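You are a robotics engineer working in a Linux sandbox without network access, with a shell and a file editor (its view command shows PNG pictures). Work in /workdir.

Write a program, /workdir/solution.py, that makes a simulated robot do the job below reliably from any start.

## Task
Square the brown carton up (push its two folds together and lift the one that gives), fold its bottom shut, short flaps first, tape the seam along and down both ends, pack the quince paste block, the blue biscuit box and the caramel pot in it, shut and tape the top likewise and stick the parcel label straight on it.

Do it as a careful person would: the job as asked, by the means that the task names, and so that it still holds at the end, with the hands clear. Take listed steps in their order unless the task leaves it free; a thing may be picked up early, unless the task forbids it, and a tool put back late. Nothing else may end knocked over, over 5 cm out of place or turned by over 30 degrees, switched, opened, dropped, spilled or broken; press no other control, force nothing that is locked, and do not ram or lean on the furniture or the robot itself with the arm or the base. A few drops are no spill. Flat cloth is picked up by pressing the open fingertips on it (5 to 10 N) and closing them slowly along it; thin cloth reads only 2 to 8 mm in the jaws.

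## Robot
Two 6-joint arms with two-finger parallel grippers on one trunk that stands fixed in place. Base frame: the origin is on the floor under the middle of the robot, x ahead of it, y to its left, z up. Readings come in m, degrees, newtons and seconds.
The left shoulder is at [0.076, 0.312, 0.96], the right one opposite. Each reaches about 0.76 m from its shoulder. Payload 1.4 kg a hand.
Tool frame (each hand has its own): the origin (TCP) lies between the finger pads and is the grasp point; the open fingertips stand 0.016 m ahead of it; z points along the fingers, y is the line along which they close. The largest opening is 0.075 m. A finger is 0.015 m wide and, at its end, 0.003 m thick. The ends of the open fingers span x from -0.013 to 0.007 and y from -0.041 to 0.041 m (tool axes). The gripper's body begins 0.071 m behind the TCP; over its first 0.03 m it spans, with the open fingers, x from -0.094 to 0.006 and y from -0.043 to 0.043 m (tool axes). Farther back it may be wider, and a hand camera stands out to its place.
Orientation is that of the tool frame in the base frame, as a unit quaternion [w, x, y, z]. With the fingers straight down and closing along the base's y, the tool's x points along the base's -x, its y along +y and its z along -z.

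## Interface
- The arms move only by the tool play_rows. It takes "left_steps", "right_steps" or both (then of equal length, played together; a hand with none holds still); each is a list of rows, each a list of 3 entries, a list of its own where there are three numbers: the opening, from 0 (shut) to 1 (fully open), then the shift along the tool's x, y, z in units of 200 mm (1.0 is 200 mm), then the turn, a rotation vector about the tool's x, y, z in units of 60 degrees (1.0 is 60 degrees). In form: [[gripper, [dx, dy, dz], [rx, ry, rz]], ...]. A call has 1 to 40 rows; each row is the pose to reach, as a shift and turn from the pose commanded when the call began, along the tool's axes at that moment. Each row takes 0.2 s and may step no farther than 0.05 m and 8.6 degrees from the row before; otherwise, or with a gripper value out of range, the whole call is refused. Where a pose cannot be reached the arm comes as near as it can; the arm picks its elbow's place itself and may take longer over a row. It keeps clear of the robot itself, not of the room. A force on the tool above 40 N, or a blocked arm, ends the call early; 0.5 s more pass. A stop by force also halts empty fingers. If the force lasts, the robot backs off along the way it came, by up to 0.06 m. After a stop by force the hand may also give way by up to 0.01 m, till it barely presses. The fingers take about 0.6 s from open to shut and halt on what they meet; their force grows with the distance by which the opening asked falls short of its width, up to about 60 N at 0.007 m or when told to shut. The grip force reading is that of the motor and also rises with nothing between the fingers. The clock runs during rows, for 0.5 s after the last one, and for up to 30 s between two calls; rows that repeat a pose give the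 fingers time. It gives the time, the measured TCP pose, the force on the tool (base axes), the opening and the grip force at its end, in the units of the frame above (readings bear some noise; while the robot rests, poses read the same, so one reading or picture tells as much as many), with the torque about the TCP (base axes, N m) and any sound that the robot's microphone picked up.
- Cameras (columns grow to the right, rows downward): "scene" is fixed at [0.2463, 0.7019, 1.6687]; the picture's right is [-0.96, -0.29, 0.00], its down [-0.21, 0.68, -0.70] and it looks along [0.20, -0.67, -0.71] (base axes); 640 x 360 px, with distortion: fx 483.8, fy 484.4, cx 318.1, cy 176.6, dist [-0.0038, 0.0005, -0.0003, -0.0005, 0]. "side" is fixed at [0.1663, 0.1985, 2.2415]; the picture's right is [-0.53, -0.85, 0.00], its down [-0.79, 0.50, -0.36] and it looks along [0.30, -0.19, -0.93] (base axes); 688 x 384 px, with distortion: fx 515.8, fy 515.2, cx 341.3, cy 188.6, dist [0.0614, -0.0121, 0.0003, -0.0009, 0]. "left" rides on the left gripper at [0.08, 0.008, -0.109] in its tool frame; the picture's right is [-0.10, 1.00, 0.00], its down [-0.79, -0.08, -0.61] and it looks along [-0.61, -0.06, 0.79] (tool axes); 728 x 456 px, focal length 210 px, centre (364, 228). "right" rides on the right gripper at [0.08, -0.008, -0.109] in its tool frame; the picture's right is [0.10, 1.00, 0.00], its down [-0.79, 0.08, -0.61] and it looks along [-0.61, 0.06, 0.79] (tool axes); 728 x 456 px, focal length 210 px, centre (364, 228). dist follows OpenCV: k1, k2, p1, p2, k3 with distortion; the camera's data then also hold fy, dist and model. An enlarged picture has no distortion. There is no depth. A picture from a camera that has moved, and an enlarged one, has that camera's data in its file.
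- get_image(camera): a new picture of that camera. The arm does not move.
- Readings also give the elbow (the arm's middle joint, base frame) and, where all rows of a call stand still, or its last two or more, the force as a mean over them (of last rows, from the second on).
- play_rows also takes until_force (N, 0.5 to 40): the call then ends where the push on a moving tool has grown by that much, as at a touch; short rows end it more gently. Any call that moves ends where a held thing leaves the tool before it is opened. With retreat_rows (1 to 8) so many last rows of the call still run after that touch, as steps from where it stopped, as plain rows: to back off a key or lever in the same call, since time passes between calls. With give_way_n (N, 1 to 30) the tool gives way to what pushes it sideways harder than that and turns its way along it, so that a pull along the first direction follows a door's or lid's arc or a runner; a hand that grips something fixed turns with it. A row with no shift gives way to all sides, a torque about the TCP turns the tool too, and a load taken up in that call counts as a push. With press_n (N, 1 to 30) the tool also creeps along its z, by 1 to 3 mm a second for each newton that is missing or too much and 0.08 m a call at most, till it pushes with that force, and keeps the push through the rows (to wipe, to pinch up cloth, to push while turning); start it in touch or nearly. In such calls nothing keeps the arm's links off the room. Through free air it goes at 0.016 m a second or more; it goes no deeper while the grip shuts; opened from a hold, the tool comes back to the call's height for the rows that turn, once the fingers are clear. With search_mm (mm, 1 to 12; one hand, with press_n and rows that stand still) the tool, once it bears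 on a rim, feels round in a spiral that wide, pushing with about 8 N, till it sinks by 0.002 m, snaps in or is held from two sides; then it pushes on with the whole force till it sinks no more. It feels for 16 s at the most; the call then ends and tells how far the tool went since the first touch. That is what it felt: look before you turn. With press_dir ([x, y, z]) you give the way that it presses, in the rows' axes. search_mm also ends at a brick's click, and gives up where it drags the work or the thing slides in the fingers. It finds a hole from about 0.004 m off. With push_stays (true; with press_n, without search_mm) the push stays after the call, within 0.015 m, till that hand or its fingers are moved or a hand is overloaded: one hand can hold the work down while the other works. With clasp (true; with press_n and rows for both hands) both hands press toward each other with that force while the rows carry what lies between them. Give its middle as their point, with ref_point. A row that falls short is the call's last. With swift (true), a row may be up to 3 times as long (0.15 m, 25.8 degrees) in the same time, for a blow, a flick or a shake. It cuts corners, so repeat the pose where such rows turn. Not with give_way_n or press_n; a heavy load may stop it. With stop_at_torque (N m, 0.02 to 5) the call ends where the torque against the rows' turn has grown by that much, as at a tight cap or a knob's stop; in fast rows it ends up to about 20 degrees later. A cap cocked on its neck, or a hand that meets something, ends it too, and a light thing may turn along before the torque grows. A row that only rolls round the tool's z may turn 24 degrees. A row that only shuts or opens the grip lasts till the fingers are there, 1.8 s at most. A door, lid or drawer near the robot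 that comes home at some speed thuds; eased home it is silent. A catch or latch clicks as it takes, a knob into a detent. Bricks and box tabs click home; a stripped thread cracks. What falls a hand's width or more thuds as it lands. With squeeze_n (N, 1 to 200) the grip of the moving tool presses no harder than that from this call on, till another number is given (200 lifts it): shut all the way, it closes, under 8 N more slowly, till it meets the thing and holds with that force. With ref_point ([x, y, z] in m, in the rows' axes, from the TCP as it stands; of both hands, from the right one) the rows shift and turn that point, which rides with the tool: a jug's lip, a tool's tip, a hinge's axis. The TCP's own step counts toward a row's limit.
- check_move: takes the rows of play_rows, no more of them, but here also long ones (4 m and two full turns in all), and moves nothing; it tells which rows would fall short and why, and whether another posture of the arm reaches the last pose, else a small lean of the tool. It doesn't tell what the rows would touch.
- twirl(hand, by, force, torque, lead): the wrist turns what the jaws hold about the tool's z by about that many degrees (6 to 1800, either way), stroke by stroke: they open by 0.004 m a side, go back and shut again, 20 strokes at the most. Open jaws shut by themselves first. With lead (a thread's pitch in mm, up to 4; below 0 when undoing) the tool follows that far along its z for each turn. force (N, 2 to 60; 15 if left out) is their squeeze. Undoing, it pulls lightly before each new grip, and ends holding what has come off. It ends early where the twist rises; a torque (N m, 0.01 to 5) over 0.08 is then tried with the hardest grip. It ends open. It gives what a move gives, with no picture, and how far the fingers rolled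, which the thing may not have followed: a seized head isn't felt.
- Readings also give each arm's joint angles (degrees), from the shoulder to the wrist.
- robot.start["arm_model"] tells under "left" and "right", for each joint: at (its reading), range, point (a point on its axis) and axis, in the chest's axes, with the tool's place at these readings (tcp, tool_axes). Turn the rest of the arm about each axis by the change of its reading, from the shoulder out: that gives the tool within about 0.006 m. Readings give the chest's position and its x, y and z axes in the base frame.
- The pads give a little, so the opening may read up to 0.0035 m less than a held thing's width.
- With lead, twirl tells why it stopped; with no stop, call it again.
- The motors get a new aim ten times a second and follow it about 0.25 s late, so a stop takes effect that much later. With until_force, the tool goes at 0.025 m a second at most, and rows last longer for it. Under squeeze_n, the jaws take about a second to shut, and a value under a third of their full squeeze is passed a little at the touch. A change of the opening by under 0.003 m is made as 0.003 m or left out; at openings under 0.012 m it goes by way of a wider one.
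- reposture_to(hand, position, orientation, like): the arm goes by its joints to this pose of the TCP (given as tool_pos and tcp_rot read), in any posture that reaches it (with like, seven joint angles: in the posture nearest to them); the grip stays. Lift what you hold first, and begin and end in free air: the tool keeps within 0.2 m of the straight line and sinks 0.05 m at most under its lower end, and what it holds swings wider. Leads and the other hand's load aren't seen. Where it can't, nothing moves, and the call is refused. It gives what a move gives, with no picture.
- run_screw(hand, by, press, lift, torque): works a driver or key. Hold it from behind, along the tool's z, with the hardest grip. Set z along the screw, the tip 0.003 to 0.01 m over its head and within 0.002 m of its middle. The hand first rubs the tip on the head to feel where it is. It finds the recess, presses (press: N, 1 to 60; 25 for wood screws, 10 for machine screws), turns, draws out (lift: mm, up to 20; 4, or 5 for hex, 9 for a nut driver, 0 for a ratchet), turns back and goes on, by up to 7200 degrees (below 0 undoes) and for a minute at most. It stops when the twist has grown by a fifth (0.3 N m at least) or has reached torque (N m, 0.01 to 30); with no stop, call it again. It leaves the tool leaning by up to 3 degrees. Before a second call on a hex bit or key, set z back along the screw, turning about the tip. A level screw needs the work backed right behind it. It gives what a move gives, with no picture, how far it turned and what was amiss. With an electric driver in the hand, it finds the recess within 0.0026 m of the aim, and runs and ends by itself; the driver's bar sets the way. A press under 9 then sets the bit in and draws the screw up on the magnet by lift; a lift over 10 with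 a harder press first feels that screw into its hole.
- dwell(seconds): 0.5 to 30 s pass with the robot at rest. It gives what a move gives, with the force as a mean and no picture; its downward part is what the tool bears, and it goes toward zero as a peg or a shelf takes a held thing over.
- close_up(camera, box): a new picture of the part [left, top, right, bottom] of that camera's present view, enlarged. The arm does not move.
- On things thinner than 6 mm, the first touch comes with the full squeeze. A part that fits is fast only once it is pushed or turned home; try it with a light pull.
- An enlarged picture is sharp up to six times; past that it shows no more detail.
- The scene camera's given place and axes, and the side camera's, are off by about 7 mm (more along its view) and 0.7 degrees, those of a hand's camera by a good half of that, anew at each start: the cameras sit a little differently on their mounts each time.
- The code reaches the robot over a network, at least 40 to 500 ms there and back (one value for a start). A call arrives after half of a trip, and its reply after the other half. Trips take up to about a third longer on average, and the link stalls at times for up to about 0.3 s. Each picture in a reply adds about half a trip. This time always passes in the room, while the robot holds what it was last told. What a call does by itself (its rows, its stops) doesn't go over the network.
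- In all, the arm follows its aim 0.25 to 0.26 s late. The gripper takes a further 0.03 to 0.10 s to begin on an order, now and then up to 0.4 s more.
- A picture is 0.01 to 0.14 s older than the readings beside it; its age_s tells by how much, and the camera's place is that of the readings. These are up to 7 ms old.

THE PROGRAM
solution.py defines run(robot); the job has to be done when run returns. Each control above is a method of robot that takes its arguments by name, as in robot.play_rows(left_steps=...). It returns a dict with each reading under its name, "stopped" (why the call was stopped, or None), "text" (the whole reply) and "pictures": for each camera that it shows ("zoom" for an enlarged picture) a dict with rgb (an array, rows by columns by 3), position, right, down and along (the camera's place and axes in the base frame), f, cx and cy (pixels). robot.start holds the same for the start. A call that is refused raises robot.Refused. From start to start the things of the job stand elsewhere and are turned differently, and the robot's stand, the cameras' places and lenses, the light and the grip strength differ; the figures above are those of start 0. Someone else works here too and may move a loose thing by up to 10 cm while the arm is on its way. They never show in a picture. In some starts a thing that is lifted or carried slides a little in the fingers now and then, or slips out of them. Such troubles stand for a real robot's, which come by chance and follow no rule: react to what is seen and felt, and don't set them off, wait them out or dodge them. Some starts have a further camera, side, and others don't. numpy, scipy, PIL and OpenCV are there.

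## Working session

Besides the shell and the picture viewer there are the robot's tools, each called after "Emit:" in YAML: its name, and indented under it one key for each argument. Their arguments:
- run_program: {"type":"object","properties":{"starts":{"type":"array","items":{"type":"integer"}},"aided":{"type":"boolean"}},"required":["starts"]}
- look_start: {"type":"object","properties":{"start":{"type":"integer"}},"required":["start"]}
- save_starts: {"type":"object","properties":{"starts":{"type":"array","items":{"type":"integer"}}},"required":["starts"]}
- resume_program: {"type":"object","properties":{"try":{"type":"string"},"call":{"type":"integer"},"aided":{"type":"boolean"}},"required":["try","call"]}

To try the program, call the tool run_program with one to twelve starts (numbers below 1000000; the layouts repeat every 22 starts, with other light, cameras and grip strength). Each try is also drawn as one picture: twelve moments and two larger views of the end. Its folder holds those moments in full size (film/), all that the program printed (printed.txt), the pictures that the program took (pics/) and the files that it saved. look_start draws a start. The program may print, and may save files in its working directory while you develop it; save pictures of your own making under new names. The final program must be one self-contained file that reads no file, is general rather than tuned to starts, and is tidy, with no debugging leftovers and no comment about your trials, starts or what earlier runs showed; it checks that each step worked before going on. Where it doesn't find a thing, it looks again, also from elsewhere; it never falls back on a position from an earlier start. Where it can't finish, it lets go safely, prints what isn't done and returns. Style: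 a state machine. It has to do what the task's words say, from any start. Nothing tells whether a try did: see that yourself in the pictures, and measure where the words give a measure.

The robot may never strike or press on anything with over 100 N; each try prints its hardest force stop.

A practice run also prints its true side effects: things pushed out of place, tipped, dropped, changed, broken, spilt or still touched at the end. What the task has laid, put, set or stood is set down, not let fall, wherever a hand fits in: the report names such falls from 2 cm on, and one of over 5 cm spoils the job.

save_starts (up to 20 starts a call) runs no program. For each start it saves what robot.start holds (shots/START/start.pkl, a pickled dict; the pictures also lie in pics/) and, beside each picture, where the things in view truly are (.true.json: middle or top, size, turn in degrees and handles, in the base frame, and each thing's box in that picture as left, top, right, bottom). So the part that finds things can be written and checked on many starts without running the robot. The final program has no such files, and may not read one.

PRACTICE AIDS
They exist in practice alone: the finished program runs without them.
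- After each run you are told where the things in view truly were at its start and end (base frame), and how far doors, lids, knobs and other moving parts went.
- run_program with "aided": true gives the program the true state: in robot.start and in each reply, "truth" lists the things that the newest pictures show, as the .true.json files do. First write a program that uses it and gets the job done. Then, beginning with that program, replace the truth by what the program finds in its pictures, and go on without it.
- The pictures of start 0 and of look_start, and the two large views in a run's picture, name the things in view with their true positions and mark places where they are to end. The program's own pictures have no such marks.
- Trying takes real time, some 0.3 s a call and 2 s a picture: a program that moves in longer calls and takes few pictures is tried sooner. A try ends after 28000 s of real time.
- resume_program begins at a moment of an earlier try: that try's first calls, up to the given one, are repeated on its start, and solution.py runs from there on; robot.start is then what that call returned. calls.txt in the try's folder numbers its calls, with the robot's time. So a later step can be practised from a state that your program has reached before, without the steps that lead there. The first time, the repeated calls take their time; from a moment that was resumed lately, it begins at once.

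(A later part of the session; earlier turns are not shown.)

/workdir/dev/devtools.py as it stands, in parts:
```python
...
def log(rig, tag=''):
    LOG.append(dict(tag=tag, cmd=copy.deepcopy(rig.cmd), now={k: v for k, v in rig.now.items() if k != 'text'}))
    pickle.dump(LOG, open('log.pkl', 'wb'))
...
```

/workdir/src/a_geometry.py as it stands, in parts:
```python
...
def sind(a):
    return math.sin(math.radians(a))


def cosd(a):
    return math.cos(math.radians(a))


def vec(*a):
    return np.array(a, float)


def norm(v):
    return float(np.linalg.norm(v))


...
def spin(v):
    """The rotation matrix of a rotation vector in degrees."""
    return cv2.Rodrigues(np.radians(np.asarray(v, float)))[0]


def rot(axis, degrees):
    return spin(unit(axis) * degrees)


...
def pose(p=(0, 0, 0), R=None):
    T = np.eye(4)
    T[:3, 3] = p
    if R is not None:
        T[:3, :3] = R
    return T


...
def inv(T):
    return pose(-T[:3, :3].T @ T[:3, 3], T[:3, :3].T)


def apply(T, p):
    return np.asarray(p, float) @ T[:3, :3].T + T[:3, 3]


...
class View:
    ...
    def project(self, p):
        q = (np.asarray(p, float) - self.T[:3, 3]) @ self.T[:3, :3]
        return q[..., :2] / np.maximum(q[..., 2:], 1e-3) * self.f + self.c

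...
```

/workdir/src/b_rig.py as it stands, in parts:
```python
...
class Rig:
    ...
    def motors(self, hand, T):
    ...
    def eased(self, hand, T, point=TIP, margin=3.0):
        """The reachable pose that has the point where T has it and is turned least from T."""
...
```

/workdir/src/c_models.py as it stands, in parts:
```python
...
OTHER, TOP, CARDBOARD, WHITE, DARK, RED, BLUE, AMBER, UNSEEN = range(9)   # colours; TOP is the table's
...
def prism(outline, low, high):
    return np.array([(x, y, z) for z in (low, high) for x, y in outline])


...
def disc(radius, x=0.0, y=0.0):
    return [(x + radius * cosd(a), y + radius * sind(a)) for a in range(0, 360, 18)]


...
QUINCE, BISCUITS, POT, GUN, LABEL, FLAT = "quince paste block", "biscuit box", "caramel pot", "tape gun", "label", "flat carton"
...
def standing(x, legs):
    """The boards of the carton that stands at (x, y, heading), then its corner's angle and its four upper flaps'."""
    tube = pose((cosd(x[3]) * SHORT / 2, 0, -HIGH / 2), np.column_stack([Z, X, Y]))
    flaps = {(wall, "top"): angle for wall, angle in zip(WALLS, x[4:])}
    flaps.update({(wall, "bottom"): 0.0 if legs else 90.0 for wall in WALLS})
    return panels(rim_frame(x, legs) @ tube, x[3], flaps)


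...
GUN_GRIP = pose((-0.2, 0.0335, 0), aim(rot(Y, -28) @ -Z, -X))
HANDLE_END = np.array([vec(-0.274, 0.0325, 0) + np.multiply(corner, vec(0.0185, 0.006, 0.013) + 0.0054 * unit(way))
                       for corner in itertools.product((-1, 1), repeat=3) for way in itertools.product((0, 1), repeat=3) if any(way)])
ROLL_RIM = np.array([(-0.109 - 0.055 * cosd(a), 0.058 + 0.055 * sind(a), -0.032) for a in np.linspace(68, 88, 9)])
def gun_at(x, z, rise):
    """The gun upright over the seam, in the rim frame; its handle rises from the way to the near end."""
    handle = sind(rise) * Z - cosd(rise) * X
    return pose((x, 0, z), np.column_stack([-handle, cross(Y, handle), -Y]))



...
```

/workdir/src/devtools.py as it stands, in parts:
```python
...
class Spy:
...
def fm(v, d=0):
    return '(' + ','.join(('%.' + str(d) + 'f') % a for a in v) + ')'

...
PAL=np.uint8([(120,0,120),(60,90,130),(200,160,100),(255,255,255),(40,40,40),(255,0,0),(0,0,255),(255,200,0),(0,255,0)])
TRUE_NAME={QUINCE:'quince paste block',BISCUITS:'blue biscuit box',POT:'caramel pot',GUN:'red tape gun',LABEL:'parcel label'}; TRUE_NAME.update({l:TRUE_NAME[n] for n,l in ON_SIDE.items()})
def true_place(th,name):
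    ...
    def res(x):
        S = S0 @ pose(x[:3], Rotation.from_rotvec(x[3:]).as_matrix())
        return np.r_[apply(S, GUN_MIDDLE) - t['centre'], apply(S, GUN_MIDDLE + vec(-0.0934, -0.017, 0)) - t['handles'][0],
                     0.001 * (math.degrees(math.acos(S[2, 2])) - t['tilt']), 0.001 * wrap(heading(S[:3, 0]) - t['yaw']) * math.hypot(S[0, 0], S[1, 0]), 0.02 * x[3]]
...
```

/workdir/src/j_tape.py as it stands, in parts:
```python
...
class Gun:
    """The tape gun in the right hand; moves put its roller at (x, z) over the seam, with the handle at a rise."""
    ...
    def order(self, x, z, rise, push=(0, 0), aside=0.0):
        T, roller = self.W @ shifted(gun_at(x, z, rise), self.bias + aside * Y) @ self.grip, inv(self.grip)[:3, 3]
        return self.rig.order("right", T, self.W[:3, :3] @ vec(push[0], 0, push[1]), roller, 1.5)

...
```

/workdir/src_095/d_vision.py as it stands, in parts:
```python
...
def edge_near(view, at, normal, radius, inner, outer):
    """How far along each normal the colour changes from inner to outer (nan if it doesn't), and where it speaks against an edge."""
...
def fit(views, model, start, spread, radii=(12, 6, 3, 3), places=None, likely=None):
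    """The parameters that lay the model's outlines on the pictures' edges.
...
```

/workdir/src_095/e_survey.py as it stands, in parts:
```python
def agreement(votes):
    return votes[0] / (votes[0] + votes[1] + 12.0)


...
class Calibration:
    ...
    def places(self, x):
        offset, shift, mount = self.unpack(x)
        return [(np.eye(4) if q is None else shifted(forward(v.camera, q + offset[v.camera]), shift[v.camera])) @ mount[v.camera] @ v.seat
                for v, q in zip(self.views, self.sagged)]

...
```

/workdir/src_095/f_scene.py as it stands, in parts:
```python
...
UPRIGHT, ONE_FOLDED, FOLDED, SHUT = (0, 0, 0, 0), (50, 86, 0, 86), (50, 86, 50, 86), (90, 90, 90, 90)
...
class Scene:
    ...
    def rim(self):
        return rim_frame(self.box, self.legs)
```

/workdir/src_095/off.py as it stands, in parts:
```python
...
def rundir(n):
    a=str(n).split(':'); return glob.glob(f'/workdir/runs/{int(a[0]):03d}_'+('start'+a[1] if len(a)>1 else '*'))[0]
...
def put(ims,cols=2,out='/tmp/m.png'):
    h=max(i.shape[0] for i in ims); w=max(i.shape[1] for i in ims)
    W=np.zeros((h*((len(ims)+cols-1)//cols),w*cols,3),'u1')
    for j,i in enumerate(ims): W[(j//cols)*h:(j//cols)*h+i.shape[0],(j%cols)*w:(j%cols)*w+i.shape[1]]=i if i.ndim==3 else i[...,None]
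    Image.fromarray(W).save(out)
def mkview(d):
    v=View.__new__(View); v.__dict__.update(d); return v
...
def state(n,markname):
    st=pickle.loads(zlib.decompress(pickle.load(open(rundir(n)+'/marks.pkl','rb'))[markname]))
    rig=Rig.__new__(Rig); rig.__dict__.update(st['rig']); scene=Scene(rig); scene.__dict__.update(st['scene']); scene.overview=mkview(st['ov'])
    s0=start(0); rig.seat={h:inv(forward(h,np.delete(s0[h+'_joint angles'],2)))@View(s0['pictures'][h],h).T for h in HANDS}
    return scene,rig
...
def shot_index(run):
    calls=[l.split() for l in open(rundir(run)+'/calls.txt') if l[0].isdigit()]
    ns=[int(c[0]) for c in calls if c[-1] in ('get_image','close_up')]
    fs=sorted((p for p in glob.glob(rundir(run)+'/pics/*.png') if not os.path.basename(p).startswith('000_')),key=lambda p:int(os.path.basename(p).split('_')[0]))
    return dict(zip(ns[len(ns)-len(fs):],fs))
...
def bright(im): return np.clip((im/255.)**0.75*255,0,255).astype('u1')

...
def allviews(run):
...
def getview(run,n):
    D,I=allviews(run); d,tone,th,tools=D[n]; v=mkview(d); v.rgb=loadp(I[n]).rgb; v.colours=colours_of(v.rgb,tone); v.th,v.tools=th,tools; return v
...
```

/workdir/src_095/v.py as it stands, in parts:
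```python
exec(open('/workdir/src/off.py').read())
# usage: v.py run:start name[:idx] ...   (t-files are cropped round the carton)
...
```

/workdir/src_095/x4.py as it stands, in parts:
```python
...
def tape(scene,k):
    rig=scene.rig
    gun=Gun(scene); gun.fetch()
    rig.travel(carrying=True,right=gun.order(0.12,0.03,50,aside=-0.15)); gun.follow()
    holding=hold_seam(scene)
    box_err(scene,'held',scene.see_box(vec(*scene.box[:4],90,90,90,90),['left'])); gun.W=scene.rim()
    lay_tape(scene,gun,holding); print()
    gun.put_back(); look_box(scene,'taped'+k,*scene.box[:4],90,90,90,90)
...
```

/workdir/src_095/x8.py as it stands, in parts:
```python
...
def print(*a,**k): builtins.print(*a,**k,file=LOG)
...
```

```bash
cd /workdir/src && cat > /tmp/h.py <<'E'
exec(open('/workdir/src/off.py').read())
ims=[]
for r,mk in (('97:29','tape222'),('97:53','tape188'),('97:25',None)):
    if mk is None: mk=[k for k in pickle.load(open(rundir(r)+'/marks.pkl','rb')) if k.startswith('tape')][0]
    scene,rig=state(r,mk); gun=Gun(scene); print(r,fm(rig.offset['right'],1),fm(1000*rig.shift['right']),fm(scene.box[:3]*(1000,1000,1)),scene.places[GUN])
    rig.load["right"] = (4.5 * Z, apply(inv(gun.grip), (-0.115, 0.05, 0)))
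    for a in ((.14,-.04,80),(.12,-.044,80),(.12,-.044,80,(-6,0)),(.1,.014,76,(0,-11)),(-.12,-.032,44,(5,0))):
        T=gun.W@gun_at(*a[:3])@gun.grip; E=rig.eased('right',T,inv(gun.grip)[:3,3],1.5)
        print('  ',a,fm(rig.motors('right',T)),fm(rig.motors('right',E)),fm(rig.motors('right',gun.order(*a))))
    D,I=allviews(r); ns=[n for n in sorted(D) if n>int(mk[4:]) and D[n][0]['camera']=='right'][2:4]
    for n in ns:
        v=getview(r,n); S=v.tools['right']@inv(GUN_GRIP); im=bright(v.rgb).copy(); cl=PAL[v.colours].copy()
        for p in v.project(apply(S,ROLL_RIM)): cv2.circle(im,tuple(np.int32(p)),1,(0,255,0),-1)
        c=np.int32(v.project(apply(S,ROLL_RIM)).mean(0)); print(c)
        ims.append(im)
put(ims[:4],2)
E
python3 /tmp/h.py
```

```text
97:29 (0.0,-1.0,0.6,-9.0,1.6,0.4) (-34,3,6) (445,-187,-10) [  0.5371  -0.5305 -13.4801]
   (0.14, -0.04, 80) (-9,66,3,96,26,93) (-9,66,11,94,26,95) (-9,70,9,94,22,94)
   (0.12, -0.044, 80) (-9,54,37,84,26,93) (-9,54,37,84,26,93) (-9,52,36,82,22,93)
   (0.12, -0.044, 80, (-6, 0)) (-9,54,37,84,26,93) (-9,54,37,84,26,93) (-8,53,37,87,20,98)
   (0.1, 0.014, 76, (0, -11)) (-8,44,42,85,27,94) (-8,44,42,85,27,94) (-8,46,44,87,33,93)
   (-0.12, -0.032, 44, (5, 0)) (-3,-51,158,27,32,99) (-3,-51,158,27,32,99) (-4,-52,156,15,34,94)
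[439 236]
[437 235]
97:53 (1.1,0.1,0.6,-0.1,3.5,-3.0) (7,2,11) (447,-285,-28) [ 0.6147 -0.6479 25.2148]
   (0.14, -0.04, 80) (-26,40,59,64,25,98) (-26,40,59,64,25,98) (-26,38,58,63,20,98)
   (0.12, -0.044, 80) (-26,34,70,60,25,99) (-26,34,70,60,25,99) (-26,33,68,58,20,98)
   (0.12, -0.044, 80, (-6, 0)) (-26,34,70,60,25,99) (-26,34,70,60,25,99) (-25,33,70,69,18,103)
   (0.1, 0.014, 76, (0, -11)) (-26,24,73,63,25,99) (-26,24,73,63,25,99) (-26,26,74,65,31,99)
   (-0.12, -0.032, 44, (5, 0)) (-10,-79,163,33,40,112) (-10,-79,163,33,40,112) (-11,-80,160,20,44,108)
[430 232]
[431 231]
97:25 (0.6,-0.6,0.4,0.4,1.7,-3.2) (-1,4,5) (448,-241,-19) [ 0.5599 -0.6623 16.9592]
   (0.14, -0.04, 80) (-18,48,45,73,26,96) (-18,48,45,73,26,96) (-18,46,44,72,22,96)
   (0.12, -0.044, 80) (-18,41,58,67,26,96) (-18,41,58,67,26,96) (-18,39,57,65,22,96)
   (0.12, -0.044, 80, (-6, 0)) (-18,41,58,67,26,96) (-18,41,58,67,26,96) (-17,40,59,77,20,101)
   (0.1, 0.014, 76, (0, -11)) (-18,31,62,69,26,96) (-18,31,62,69,26,96) (-18,33,64,71,33,96)
   (-0.12, -0.032, 44, (5, 0)) (-11,-68,160,32,33,103) (-11,-68,160,32,33,103) (-12,-69,158,20,35,99)
[429 237]
[428 236]
```

View /tmp/m.png

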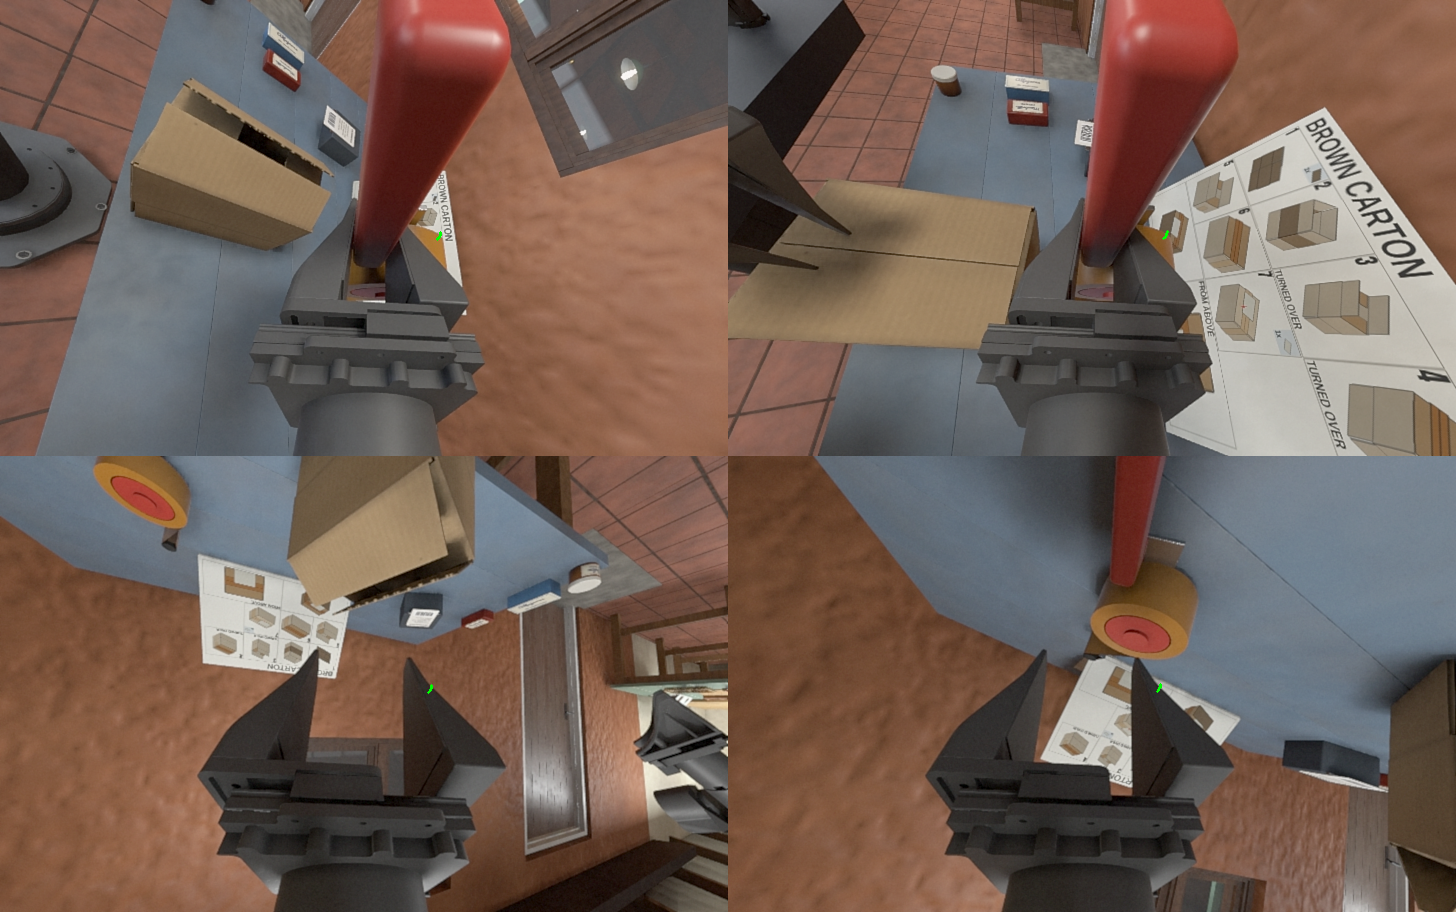

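```bash
cd /workdir/src && cat > /tmp/g2.py <<'E'
exec(open('/workdir/src/off.py').read())
import re
def nums(s): return np.array([float(a) for a in s.split(',')])
C=[]
for d in sorted(glob.glob('/workdir/runs/09[057]_*')+glob.glob('/workdir/runs/089_*')):
    r=os.path.basename(d).replace('_start',':'); L=open(d+'/log.txt').read()
    for m in re.finditer(r'MARK tape(\d+).*?(?=MARK|\Z)',L,re.S):
        s=m.group(0); RT=re.findall(r'R\(([-\d,]*)\)T\(([-\d,]*)\)',s)
        if '(?)' in s: continue
        scene,rig=state(r,'tape'+m.group(1)); box=vec(*scene.box[:4],*SHUT); W=scene.rim(); B=[apply(inv(W),b) for b in standing(box,scene.legs)]
        D,I=allviews(r); calls={int(l.split()[0]):l.split()[-1] for l in open(d+'/calls.txt') if l[0].isdigit()}
        ns=[n for n in sorted(D) if n>int(m.group(1)) and D[n][0]['camera']=='right' and calls.get(n+1)=='get_image' and n+1 not in D]
        for k,((R,T),n) in enumerate(zip(RT,ns)):
            T=nums(T); v=getview(r,n); S=v.tools['right']@inv(GUN_GRIP)
            g,vo=fit([v],lambda g:[([apply(S,HANDLE_END+g)],(RED,),(OTHER,TOP,WHITE,CARDBOARD,BLUE))],np.zeros(3),(.015,.003,.015),(50,30,15,8,4,3))
            x=fit([v],lambda x:[([apply(W@pose(x[:3],spin(x[3:])),b) for b in B],(CARDBOARD,),(TOP,WHITE))],np.zeros(6),(.015,.015,.008,1.5,1.5,4),(20,12,6,3,3))[0] if k else np.zeros(6)
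            e=T[:3]-1000*apply(inv(W@pose(x[:3],spin(x[3:])))@S,(g[0],0,0))
            if agreement(vo[0])>.4 and abs(T[4])<20: C.append((r,n,k,dict(v.__dict__),S,g,e))
pickle.dump(C,open('/tmp/E.pkl','wb')); print(len(C))
ims=[];seen=set()
for r,n,k,d,S,g,e in C:
    if not r.startswith('097') or (r,k) in seen or k>2: continue
    seen.add((r,k)); v=mkview(d); uv=v.project(apply(S,ROLL_RIM+(g[0],0,0))); c=np.int32(uv.mean(0))-(40,30)
    pair=[cv2.resize(a[c[1]:c[1]+56,c[0]:c[0]+60],None,fx=2,fy=2,interpolation=cv2.INTER_NEAREST) for a in (bright(v.rgb),PAL[v.colours])]
    for p in uv: cv2.circle(pair[0],tuple(np.int32((p-c)*2)),0,(0,255,0),-1)
    im=np.hstack(pair); cv2.putText(im,'%s k%d g%.0f e%.0f'%(r[4:],k,1000*g[2],e[1]),(0,10),0,.4,(255,255,255)); ims.append(im)
put(ims[:30],6)
E
python3 /tmp/g2.py
```

```text
224
```

View /tmp/m.png

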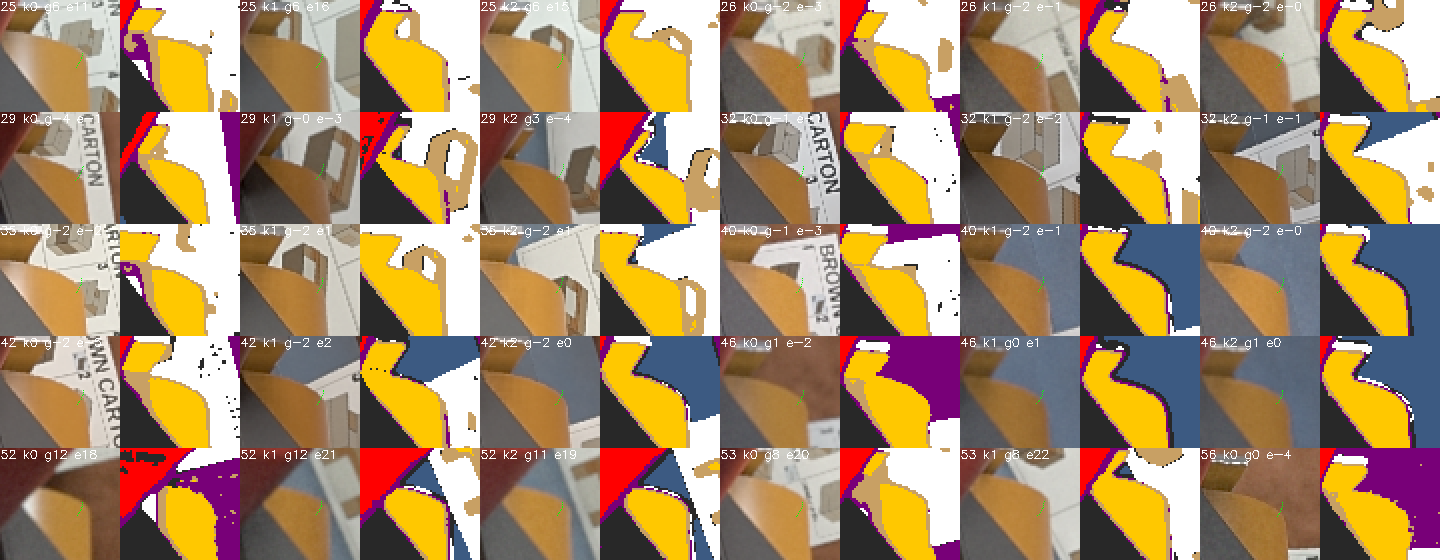

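```bash
cd /workdir/src && cat > /tmp/a2.py <<'E'
exec(open('/workdir/src/off.py').read())
C=pickle.load(open('/tmp/E.pkl','rb'))
ROLL=prism(disc(.055,-.109,.058),-.025,.025)
for radii in ((14,8,4,3),(20,12,6,3,3)):
    A=[]
    for r,n,k,d,S,g,e in C:
        v=mkview(d)
        x,vo=fit([v],lambda x:[([apply(S,ROLL+(g[0],*x))],(AMBER,),(OTHER,TOP,WHITE,CARDBOARD))],vec(0,-.5*max(0,g[2])),(.01,.04),radii)
        A.append((k,e[1],*(1000*g),*(1000*x),vo[0][0]))
    M=np.array(A); ok=M[:,7]>=7
    for cols in ((4,6),(2,4,6),(2,3,4,5,6)):
        X_=np.c_[np.ones(len(M)),M[:,cols]]; c=least_squares(lambda c:(X_@c-M[:,1])[ok],np.zeros(X_.shape[1]),loss='soft_l1',f_scale=2).x; res=M[:,1]-X_@c
        print(radii,cols,fm(c,2),ok.sum(),len(M),[fm([res[ok&(M[:,0]==k)].mean(),res[ok&(M[:,0]==k)].std(),np.abs(res[ok&(M[:,0]==k)]).max()],1) for k in range(4)])
    print([(C[i][0],C[i][2],fm(M[i,1:]),'%.0f'%res[i]) for i in np.where(~ok|(abs(res)>7))[0]][:14])
E
python3 /tmp/a2.py
```

```text
(14, 8, 4, 3) (4, 6) (0.12,1.25,-0.08) 222 224 ['(-0.7,6.0,16.6)', '(1.0,5.9,15.0)', '(0.8,5.2,13.8)', '(-0.2,6.0,15.7)']
(14, 8, 4, 3) (2, 4, 6) (0.39,0.53,1.17,-0.03) 222 224 ['(-0.5,5.9,15.8)', '(1.4,5.6,14.4)', '(0.6,5.0,14.8)', '(-0.4,5.5,16.2)']
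(14, 8, 4, 3) (2, 3, 4, 5, 6) (0.04,0.43,-0.72,1.09,0.57,-0.03) 222 224 ['(-0.2,5.9,14.8)', '(1.9,5.4,13.8)', '(0.2,4.8,13.4)', '(-1.0,5.3,16.0)']
[('089:15', 3, '(-1,12,-0,1,2,4,19)', '-8'), ('090:11', 3, '(-3,1,-1,3,0,-8,16)', '-7'), ('090:19', 1, '(2,-2,2,-3,1,2,14)', '8'), ('095:23', 2, '(7,5,1,-4,2,-1,12)', '9'), ('095:23', 1, '(5,6,1,-4,-2,-13,11)', '8'), ('095:24', 0, '(-7,2,-0,6,1,-9,12)', '-15'), ('095:24', 1, '(-5,1,-0,6,1,-5,11)', '-13'), ('095:24', 2, '(-4,2,-1,6,1,-4,12)', '-13'), ('095:24', 3, '(-7,0,-1,7,2,-6,12)', '-16'), ('095:24', 0, '(33,3,-1,15,2,-26,15)', '12'), ('095:30', 0, '(23,-0,-1,9,2,-23,13)', '10'), ('095:30', 1, '(25,-1,-2,9,1,-3,14)', '14'), ('095:30', 2, '(26,-1,-2,9,2,-4,15)', '13'), ('095:30', 3, '(27,-1,-2,9,1,-10,19)', '15')]
(20, 12, 6, 3, 3) (4, 6) (-0.73,1.24,-0.15) 224 224 ['(-1.0,5.6,14.9)', '(0.8,5.7,14.4)', '(0.6,5.2,14.5)', '(0.3,6.1,15.5)']
(20, 12, 6, 3, 3) (2, 4, 6) (-0.59,0.50,1.14,-0.14) 224 224 ['(-0.7,5.6,14.2)', '(1.3,5.5,15.1)', '(0.5,4.9,15.6)', '(0.3,5.5,14.9)']
(20, 12, 6, 3, 3) (2, 3, 4, 5, 6) (-0.66,0.45,-0.51,1.10,0.25,-0.13) 224 224 ['(-0.5,5.6,14.2)', '(1.5,5.4,14.6)', '(0.2,4.7,14.6)', '(-0.2,5.5,15.5)']
[('090:11', 3, '(-3,1,-1,3,0,-9,17)', '-7'), ('090:19', 1, '(2,-2,2,-3,1,2,14)', '9'), ('095:23', 2, '(7,5,1,-4,2,-15,12)', '8'), ('095:23', 3, '(4,5,1,-4,3,7,15)', '8'), ('095:23', 3, '(5,6,1,-3,2,9,14)', '7'), ('095:24', 0, '(-7,2,-0,6,1,-5,12)', '-14'), ('095:24', 1, '(-5,1,-0,6,1,-6,11)', '-13'), ('095:24', 2, '(-4,2,-1,6,1,-4,13)', '-12'), ('095:24', 3, '(-7,0,-1,7,2,-8,12)', '-16'), ('095:24', 0, '(33,3,-1,15,2,-25,16)', '11'), ('095:30', 0, '(23,-0,-1,9,2,-22,14)', '10'), ('095:30', 1, '(25,-1,-2,9,0,-3,15)', '15'), ('095:30', 2, '(26,-1,-2,9,2,-4,15)', '15'), ('095:30', 3, '(27,-1,-2,9,2,-23,12)', '13')]
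```

```bash
cd /workdir/src && cat > /tmp/a3.py <<'E'
exec(open('/workdir/src/off.py').read())
C=pickle.load(open('/tmp/E.pkl','rb')); ims=[]
for rr,kk in (('097:40',1),('097:42',1),('095:24',2),('095:30',2),('097:52',2),('097:53',1)):
    r,n,k,d,S,g,e=next(c for c in C if c[0]==rr and c[2]==kk); v=mkview(d); z=-e[1]/1000
    G=S@pose((g[0],0,z),rot(Y,math.degrees((g[2]-z)/.274))); c=vec(385,195); f=4
    im=cv2.resize(bright(v.rgb)[195:285,385:465],None,fx=f,fy=f,interpolation=cv2.INTER_CUBIC)
    for zz,col in ((-.025,(0,255,0)),(.025,(0,255,255))):
        P=v.project(apply(G,[(-.109-.055*cosd(a),.058+.055*sind(a),zz) for a in range(0,360,10)]))
        for a,p in enumerate(P): cv2.circle(im,tuple(np.int32((p-c+.5)*f)),2 if a%9 else 4,col,-1)
    cv2.putText(im,'%s g%.0f e%.0f'%(r,1000*g[2],e[1]),(0,12),0,.5,(255,255,255)); ims.append(im); print(fm(1000*apply(inv(S),v.T[:3,3])))
put(ims,3)
E
python3 /tmp/a3.py
```

```text
(-324,26,62)
(-319,25,56)
(-328,23,60)
(-322,25,54)
(-327,25,56)
(-316,26,56)
```

View /tmp/m.png

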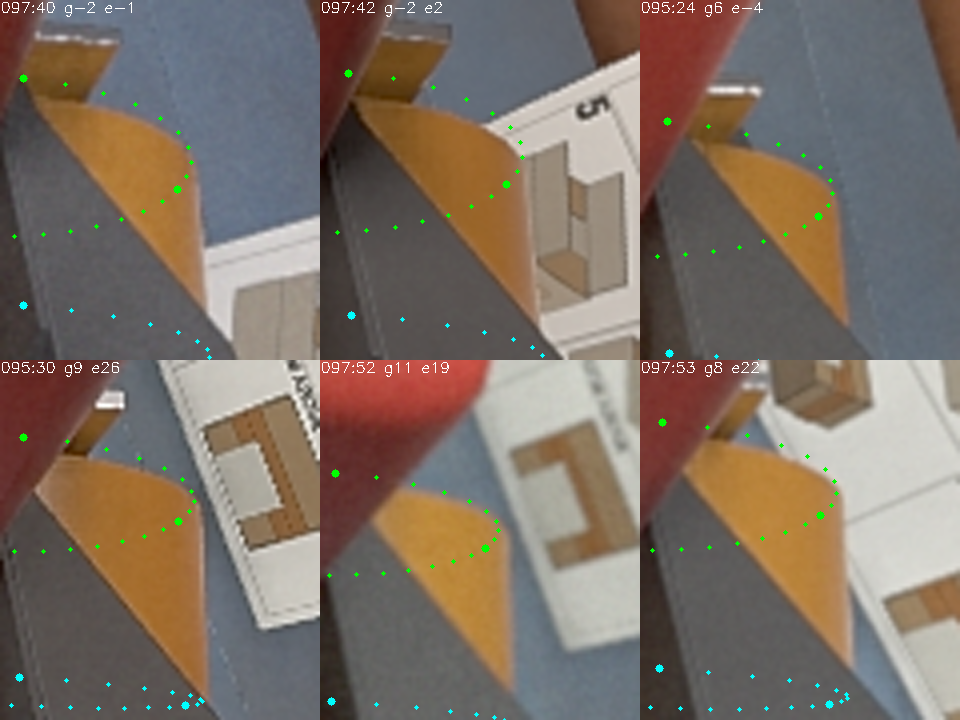

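```bash
cd /workdir/src && cat > /tmp/a2.py <<'E'
exec(open('/workdir/src/off.py').read())
C=pickle.load(open('/tmp/E.pkl','rb'))
def slip(v,S,P,way,rad,outer):
    at,b=(v.project(apply(S,P+s*way)) for s in (0,.001)); px=np.linalg.norm(b-at,axis=1)
    sh=edge_near(v,at,(b-at)/px[:,None],rad,(AMBER,),outer)[0]/px; n=np.isfinite(sh).sum()
    return (np.nanmedian(sh) if n else 0),n
for lo,hi,side,outer in ((25,50,0,0),(30,55,0,0),(30,55,1,0),(35,58,1,0),(35,58,1,1),(30,50,0,1)):
    A=[]; O=(OTHER,TOP,WHITE,CARDBOARD)+(DARK,)*outer
    for r,n,k,d,S,g,e in C:
        v=mkview(d)
        dy=slip(v,S,np.array([(-.109+g[0]-.055*cosd(68),.058+.055*sind(68),z) for z in np.linspace(-.012,.002,7)]),Y,8,O)[0] if side else 0
        dz,m=slip(v,S,np.array([(-.109+g[0]-.055*cosd(a),.058+dy/1000+.055*sind(a),-.021) for a in np.linspace(lo,hi,9)]),-Z,18,O)
        A.append((k,e[1],*(1000*g),dy,-dz,m))
    M=np.array(A); ok=M[:,7]>=5
    for cols in ((4,6),):
        X_=np.c_[np.ones(len(M)),M[:,cols]]; c=least_squares(lambda c:(X_@c-M[:,1])[ok],np.zeros(X_.shape[1]),loss='soft_l1',f_scale=2).x; res=M[:,1]-X_@c
        print(lo,hi,side,outer,fm(c,2),ok.sum(),len(M),[fm([res[ok&(M[:,0]==k)].mean(),res[ok&(M[:,0]==k)].std(),np.abs(res[ok&(M[:,0]==k)]).max()],1) for k in range(4)],(abs(res[ok])>6).sum())
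E
python3 /tmp/a2.py
```

```text
25 50 0 0 (-1.24,0.96,-1.77) 223 224 ['(-0.6,3.7,15.9)', '(1.8,1.6,6.6)', '(0.4,1.8,6.8)', '(-1.3,1.6,5.3)'] 9
30 55 0 0 (-1.37,0.92,-1.72) 223 224 ['(-0.7,3.4,10.2)', '(1.8,1.6,6.3)', '(0.4,1.8,6.9)', '(-1.3,1.7,5.5)'] 9
30 55 1 0 (-0.98,0.93,-1.84) 223 224 ['(-1.0,2.8,8.4)', '(1.1,1.5,4.5)', '(0.8,1.5,5.9)', '(-0.7,1.3,3.5)'] 4
35 58 1 0 (-1.02,0.89,-1.79) 223 224 ['(-1.0,2.8,8.0)', '(1.0,1.5,4.6)', '(0.8,1.4,5.4)', '(-0.5,1.5,3.4)'] 4
35 58 1 1 (-1.04,0.89,-1.79) 223 224 ['(-1.0,2.8,8.0)', '(1.0,1.5,4.6)', '(0.8,1.5,5.4)', '(-0.5,1.4,3.3)'] 4
30 50 0 1 (-1.34,0.94,-1.76) 224 224 ['(-0.6,3.4,10.3)', '(1.8,1.7,6.5)', '(0.3,1.9,6.9)', '(-1.3,1.6,5.2)'] 9
```

```bash
cd /workdir/runs; for s in 26 32 35 40 46; do echo "== $s"; grep -A2 "out of reach\|blocked\|force on the tool\|leant" 097_start$s/log.txt | grep -v "^$\|^--\|^ T:\|^tape:\|^label:\|taped\|  box\|^MARK" | sed 's/.*\(.\{60\}\[[0-9]* play_rows\)/\1/; s/out of reach, approached as far as the arm can//' | cut -c1-260 | head -8; done; grep -h "spot" 097_start{26,32,35,25,42}/log.txt
```

```text
== 26
 60,14(116,-28,-18)4 45,14(111,-31,-12)4   [535 play_rows] left hand : row 13 (row 13: the arm would meet the other arm; short by 0.011 m and 1.0 degrees)
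   at trouble L p(421,-179,866) e(0,0,-0) 0.0d F(-2,-3,5) o29.1 | R p(524,-188,1005) e(31,-20,-11) 13.9d F(9,-3,-3) o22.2
   [640 play_rows] right hand : row 10 (row 10: the arm would meet the other arm; short by 0.005 m and 0.0 degrees)
   at trouble L p(480,-163,868) e(26,-31,66) 12.5d F(0,-1,8) o30.0 | R p(350,-136,883) e(-0,-0,0) 0.0d F(-1,-2,1) o12.6
   [645 play_rows] right hand : row 1 (row 1: the arm would meet the other arm; short by 0.011 m and 0.0 degrees)
letting go: the right hand can't get there
   label (1.2,-4.9,-1.7) 0.92
== 32
   [105 play_rows] stopped in row 7 (left hand): the force on the tool passed its limit at 40 N (the readings are from after the stop)
   at trouble L p(440,71,760) e(0,0,0) 0.0d F(-1,0,1) o0.0 | R p(463,-315,760) e(-0,0,-0) 0.0d F(-1,0,-0) o10.1
square: stopped in row 7 (left hand): the force on the tool passed its limit at 40 N (the readings are from after the stop); the commanded pose is now the measured one
   tube (449,-125,3,2) e (-1,2,-0,-0) tilt0 a0.94
   [204 play_rows] stopped in row 1 (right hand): the force on the tool passed its limit at 55 N (the readings are from after the stop)
   at trouble L p(463,14,1021) e(14,-5,59) 13.1d F(-0,1,-0) o0.0 | R p(370,10,977) e(-0,0,0) 0.0d F(0,2,0) o0.0
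spread: stopped in row 1 (right hand): the force on the tool passed its limit at 55 N (the readings are from after the stop); the commanded pose is now the measured one
 60,14(114,-28,-23)4 45,14(108,-30,-16)4   [549 play_rows] left hand : row 13 (row 13: the arm would meet the other arm; short by 0.012 m and 1.0 degrees)
== 35
-8,12)2 80,14(99,-7,13)2 60,14(70,-2,12)2 45,14(48,1,12)2   [457 play_rows] left hand : row 13 (row 13: the arm would meet the other arm; short by 0.007 m and 0.0 degrees) | heard: snap, rip
   at trouble L p(427,-164,866) e(-0,-0,-0) 0.0d F(1,-2,1) o30.4 | R p(501,-173,1056) e(9,3,39) 10.8d F(2,-1,8) o21.7
,-9,12)2 80,14(98,-7,13)2 60,14(70,0,13)2 45,14(49,1,13)2   [526 play_rows] left hand : row 13 (row 13: the arm would meet the other arm; short by 0.005 m and 0.0 degrees) | heard: snap, rip
   at trouble L p(427,-164,867) e(-0,-0,0) 0.0d F(-0,-0,2) o29.5 | R p(501,-172,1057) e(10,3,38) 10.5d F(1,-1,7) o21.7
   [599 play_rows] the right forearm leant on something, up to 4 N
   [613 play_rows] the right forearm leant on something, up to 8 N
   [615 play_rows] the right forearm leant on something, up to 14 N | stopped in row 16 (right hand): the arm was blocked (forearm on something outside)
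   at trouble L p(334,274,1073) e(-1,0,-3) 1.0d F(0,1,-1) o59.5 | R p(810,-98,866) e(0,-0,-0) 0.0d F(1,1,1) o57.0
== 40
   [531 play_rows] right hand : row 16 (row 16: the arm would meet the other arm; short by 0.009 m and 0.0 degrees)
   at trouble L p(524,-181,870) e(35,-39,89) 16.1d F(-2,1,10) o29.9 | R p(392,-153,922) e(-0,-0,0) 0.0d F(1,0,-1) o12.2
   [536 play_rows] right hand : row 1 (row 1: the arm would meet the other arm; short by 0.01 m and 0.0 degrees)
letting go: the right hand can't get there
   label (2.0,-11.8,-9.8) 0.91
== 46
   [538 play_rows] left hand : row 10 (row 10: the arm would meet the other arm; short by 0.006 m and 1.0 degrees)
   at trouble L p(532,-202,866) e(-0,0,0) 0.0d F(-3,4,5) o30.4 | R p(460,-182,861) e(-0,0,2) 0.2d F(0,-1,-0) o0.4
   [542 play_rows] right hand : row 1 (row 1: the arm would meet the other arm; short by 0.013 m and 0.0 degrees)
letting go: the right hand can't get there
   [544 play_rows] left hand : row 12 (row 12: the arm is stretched; short by 0.017 m and 0.0 degrees)
letting go: the left hand can't get there
   [547 play_rows] left hand : row 2 (row 2: the arm would meet the other arm; short by 0.01 m and 1.0 degrees) | right hand out of reach, approached as far as the arm can: 
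   at trouble L p(517,-97,956) e(0,-0,-0) 0.0d F(5,-7,2) o45.2 | R p(488,-207,879) e(0,-0,-0) 0.0d F(-2,1,-0) o15.6
   spot (0.45,-0.25,-20.00) 4.2
   spot (0.49,-0.19,-12.00) 10.0
   spot (0.43,-0.18,-10.00) 10.0
   spot (0.49,-0.18,-10.00) 10.0
   spot (0.43,-0.19,-12.00) 10.0
   spot (0.49,-0.18,-10.00) 10.0
   spot (0.44,-0.23,-18.00) 4.9
   spot (0.49,-0.18,-10.00) 10.0
   spot (0.43,-0.18,-10.00) 10.0
   spot (0.49,-0.18,-10.00) 10.0
```

```bash
cd /workdir/runs; awk '/MARK tape358/{c++} c>=1' 097_start29/log.txt | cut -c1-420 | grep -v "^ T:" | head -14; awk '/MARK second_flap/{c++} c>=2' 097_start35/log.txt | cut -c1-420 | grep -v "^ T:\|goods" | head -16
```

```text
MARK tape358 t609
 slid (7.2,4.1,-2.2) 9 -9.2 a2 [[50. 38.]] R(132,-144,30)T(129,-154,42,48,2,-0)
   confirm (-0,0,-0) 0.87
   hold (-61,-2,3)
 slid (-4.7,0.7,1.8) 9 2.3 a2 [[52. 45.]] box (-12,-5,15) [[110.  18.]] R(164,1,-60)T(163,-7,-49,80,0,1)
 130,-44(134,1,-44)0 130,-44(130,1,-45)0 120,-44(120,4,-45)0 120,-44(120,4,-40)0 120,-44(119,5,-42)0 120,-44(119,5,-43)1 120,-44(119,5,-44)1 120,-44(119,4,-47)1 120,-30(120,-1,-37)1 120,-30(120,-1,-30)1 120,-14(109,4,-7)2 120,-14(79,10,-4)2 120,-14(75,10,-4)3 120,-12(109,-17,-8)3 124,22(123,-22,8)3 124,22(121,-5,15)3 102,22(104,-4,20)3 100,14(93,-22,-6)3 80,14(86,-5,-7)3 60,14(61,-1,-10)3 45,14(44,-1,-11)3 slid (6.1,
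 20,14(1,-3,-19)3   [407 play_rows] heard: snap
 -10,14(-17,1,-18)3 -40,14(-44,4,-17)3 -70,14(-64,3,-15)3 -88,14(-170,-28,-95)3 -100,20(-102,19,16)3 slid (-11.8,0.2,-0.8) 9 11.4 a1 [[58. 37.]] box (-4,-0,-1) [[29.  4.]] R(-111,8,25)T(-115,-0,40,43,-1,1)
 -129,18(-126,6,22)3 -126,-32(-128,2,-32)3 -120,-32(-120,-1,-34)3 -120,-32(-120,-0,-33)3 -120,-32(-120,-1,-32)4 -120,-26(-119,-1,-28)4 -120,-16(-88,-8,11)4   [421 play_rows] heard: snap
 -120,-16(-70,-11,13)4 -120,-16(-68,-3,3)4 -120,-35(-60,3,4)4 -120,-50(-53,5,5)4 -120,-50(-54,4,7)4 -120,-50(-40,4,5)4   [428 play_rows] heard: snap

   taped (1.0,1.0,0.0,0.0,0.0,0.0,0.0,0.0,0.4,1.0,1.0,1.0)
   box (440,-182,-11,90,90,90,90,90) e (5,-0,1,-0,-7,0,-5,0)  a0.92
MARK tape438 t736
MARK second_flap396 t647
   spot (0.49,-0.18,-10.00) 10.0
   confirm (-0,1,0) 0.88
slid (-0,7,1)
   box (484,-173,-8,90,49,87,50,87) e (6,-1,-0,0,1,1,-1,1)  a0.95
MARK tape419 t696
 slid (-0.6,-0.5,-2.6) 6 -0.0 a0 [[76.  2.]] R(121,-152,35)T(117,-153,37,49,0,-1)
   confirm (-0,-4,0) 0.73
   hold (-57,3,6)
 slid (-0.0,-0.5,-0.8) 7 -13.9 a2 [[68.  9.]] box (-6,1,1) [[138.   6.]] R(145,15,-39)T(142,2,-35,79,-1,-2)
 130,-44(128,3,-46)0 120,-44(125,5,-41)1 120,-44(126,2,-41)2 120,-30(125,-0,-28)2 120,-14(123,-0,-14)2 120,-44(125,1,-43)2 120,-30(123,1,-29)2 120,-14(121,-0,-15)2 120,-12(122,-3,-13)2 124,22(124,-4,18)2 102,22(104,0,21)2 100,14(100,-8,12)2 80,14(99,-7,13)2 60,14(70,-2,12)2 45,14(48,1,12)2   [457 play_rows] left hand out of reach, approached as far as the arm can: row 13 (row 13: the arm would meet the other arm; sho

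   at trouble L p(427,-164,866) e(-0,-0,-0) 0.0d F(1,-2,1) o30.4 | R p(501,-173,1056) e(9,3,39) 10.8d F(2,-1,8) o21.7
tape: the left hand can't get there
   [462 play_rows] heard: snap
   taped (0.0,0.0,0.0,0.0,0.0,0.0,0.0,0.0,0.0,0.0,0.0,0.0)
```

```bash
cd /workdir/runs; python3 - <<'E'
import re,glob
for f in sorted(glob.glob('097*/log.txt')):
    if f[9:11] in ('29','53'): continue
    for m in re.finditer(r'MARK tape(\d+).*?(?=MARK|\Z)',open(f).read(),re.S):
        s=m.group(0); a=re.findall(r'box (\([^)]*\)) \[\[.*?\]\] R\(([^)]*)\)T\(([^)]*)\)',s)
        if not a: continue
        d=[tuple(int(t)-int(r) for r,t in zip(x[1].split(','),x[2].split(','))) for x in a]
        g=lambda k:(re.findall(' '+k+r'(\([^)]*\)\d+)',s) or ['-'])[-1]
        print(f[9:11],m.group(1),a[0][0],str(d).replace(' ',''),*[g(k) for k in ('120,-30','120,-12','102,22','100,14','80,14','45,14','-88,14','-120,-50')],s.count('snap'))
E
```

```text
25 200 (-2,2,0) [(2,-3,4),(0,3,3),(0,0,-2)] (120,1,-28)2 (120,-0,-15)3 (102,-1,19)3 (97,-8,11)4 (96,-7,11)4 (47,2,11)6 (-89,-0,7)13 (-121,0,-53)15 1
25 443 (-1,2,1) [(0,1,5),(-1,0,4),(-1,5,0)] (121,-1,-28)3 (120,-1,-16)4 (105,1,22)4 (98,-10,11)5 (96,-8,10)5 (46,2,11)7 (-89,-1,9)13 (-121,3,-51)18 2
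26 181 (-1,2,1) [(1,-2,4),(-1,-1,4),(-2,-1,-3)] (118,-0,-29)4 (118,1,-12)5 (102,-1,18)5 (100,-7,9)6 (98,-5,9)6 (47,-1,10)8 (-91,-0,7)13 (-119,0,-53)17 1
26 496 (4,-2,-0) [(0,6,3)] (115,-1,-28)2 (115,-2,-11)3 (101,3,21)3 (115,-48,-44)4 (117,-27,-39)4 (111,-31,-12)4 - - 1
26 552 (0,-1,2) [(1,3,5),(0,2,4),(0,-2,0)] (118,-1,-33)2 (118,-1,-10)3 (99,-0,23)3 (96,-7,10)4 (96,-7,10)4 (48,0,10)6 (-89,-0,8)13 (-121,5,-47)15 0
32 278 (-1,2,2) [(-1,0,5),(0,0,5),(-2,3,-1)] (120,-0,-31)2 (119,1,-12)3 (102,0,21)3 (98,-8,8)4 (96,-7,9)4 (47,1,10)6 (-89,1,7)13 (-118,4,-50)16 1
32 516 (4,2,-1) [(0,-1,4)] (119,1,-26)2 (122,-1,-15)3 (103,-1,21)3 (117,-48,-43)4 (117,-29,-42)4 (108,-30,-16)4 - - 1
32 566 (-2,-1,1) [(-3,4,5),(-2,4,4),(-1,-5,0)] (122,-1,-31)2 (120,-0,-2)3 (102,2,24)3 (98,-7,9)4 (98,-6,10)4 (47,0,10)6 (-92,1,9)13 (-119,4,-47)16 1
35 180 (-0,6,1) [(1,0,5),(0,0,2),(-1,-1,3)] (121,1,-31)2 (120,-1,-17)3 (101,-1,21)3 (98,-9,11)4 (97,-7,11)4 (47,1,12)6 (-89,0,12)13 (-121,1,-55)17 1
35 419 (-6,1,1) [(-3,-13,4)] (123,1,-29)2 (122,-3,-13)2 (104,0,21)2 (100,-8,12)2 (99,-7,13)2 (48,1,12)2 - - 2
35 474 (-6,2,0) [(-1,-14,4)] (125,0,-30)2 (123,-3,-12)2 (105,-2,24)2 (99,-9,12)2 (98,-7,13)2 (49,1,13)2 - - 2
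40 197 (-1,3,0) [(0,0,4),(-2,-2,3),(-3,2,0)] (122,0,-30)2 (122,-1,-15)3 (103,-1,25)3 (96,-7,12)4 (96,-6,11)4 (47,0,12)6 (-88,0,10)12 (-116,0,-53)16 1
40 442 (1,-1,2) [(-3,5,5),(0,3,4),(1,1,5)] (122,-0,-31)2 (122,-2,-17)3 (102,-0,20)3 (97,-5,10)4 (97,-5,11)4 (49,-2,11)6 (-87,0,13)13 (-123,4,-49)17 1
42 162 (-2,6,1) [(1,0,2),(-2,-4,2),(-1,-1,-1)] (121,-1,-29)2 (119,-0,-12)3 (102,0,24)3 (99,-8,11)4 (98,-7,11)4 (45,2,11)6 (-90,-0,10)13 (-119,2,-51)17 1
42 476 (-1,4,4) [(-1,-6,5),(-1,-5,5),(-3,1,-1)] (120,0,-29)3 (118,-1,-14)4 (103,-1,18)4 (100,-11,8)4 (96,-8,7)4 (46,-0,8)6 (-90,1,9)13 (-120,4,-48)17 3
46 206 (-0,5,1) [(1,2,4),(-2,2,3),(-2,0,2)] (120,1,-31)3 (120,-0,-14)4 (102,-1,19)4 (99,-6,11)5 (99,-7,11)5 (47,0,11)7 (-91,0,11)14 (-120,2,-50)18 1
46 451 (3,1,3) [(-1,3,4),(1,5,6),(2,4,3)] (122,1,-26)2 (121,-1,-15)3 (104,-1,23)3 (97,-11,7)4 (93,-7,7)4 (46,-0,7)6 (-89,1,10)13 (-126,3,-49)18 1
52 250 (1,-0,1) [(-1,7,7),(-1,2,4),(1,6,4)] (117,1,-30)4 (118,-2,-14)5 (103,-1,22)5 (97,-10,9)6 (97,-8,9)6 (48,0,9)8 (-88,1,9)15 (-122,1,-57)19 1
52 512 (0,0,0) [(1,6,6),(-3,1,3),(-1,5,2)] (120,2,-28)2 (119,-3,-14)3 (103,-0,23)3 (98,-9,12)4 (97,-6,12)4 (48,0,12)6 (-91,-1,11)13 (-120,4,-49)17 1
56 185 (-2,6,2) [(-2,2,6),(-2,3,5),(-2,3,2)] (121,-0,-31)2 (121,-1,-12)3 (103,0,22)3 (98,-7,10)4 (98,-6,10)4 (45,1,9)6 (-90,-0,10)13 (-119,0,-55)17 1
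56 423 (-5,4,1) [(-1,5,5),(-6,1,3),(-6,1,1)] (125,0,-30)2 (124,2,-13)3 (101,0,18)3 (97,-8,10)4 (97,-6,11)4 (47,1,11)6 (-90,-1,9)13 (-115,2,-50)18 2
```

```bash
cd /workdir/src; ls ../runs/097_start35/t*.pkl | xargs -n1 basename | tr '\n' ' '; python3 - <<'E'
exec(open('/workdir/src/off.py').read())
ims=[]
for n in ('t566','t616'):
    V,th=pickle.load(open(rundir('97:35')+'/'+n+'.pkl','rb')); ims.append(bright(V[0]['rgb'])); print(th.get('red tape gun'))
put(ims)
E
sed -n 556,570p ../runs/097_start35/calls.txt | tr '\n' ';'
```

```text
t458.pkl t527.pkl t566.pkl t616.pkl t647.pkl t678.pkl {'name': 'red tape gun', 'centre': [0.495, -0.479, 0.968], 'size': [0.307, 0.125, 0.058], 'yaw': 10.0, 'tilt': 0, 'foot_top_z': [0.938, 0.998], 'handles': [[0.406, -0.512, 0.967]]}
{'name': 'red tape gun', 'centre': [0.814, -0.262, 0.767], 'size': [0.307, 0.125, 0.058], 'yaw': -96.0, 'tilt': 176, 'foot_top_z': [0.727, 0.808], 'handles': [[0.84, -0.171, 0.761]]}
556 896.3 s play_rows;557 898.7 s play_rows;558 898.8 s get_image;559 900.1 s play_rows;560 901.0 s play_rows;561 901.1 s get_image;562 903.0 s play_rows;563 904.4 s play_rows;564 907.7 s play_rows;565 911.9 s play_rows;566 912.0 s get_image;567 913.7 s dwell;568 914.6 s reposture_to;569 915.8 s play_rows;570 917.6 s play_rows;
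```

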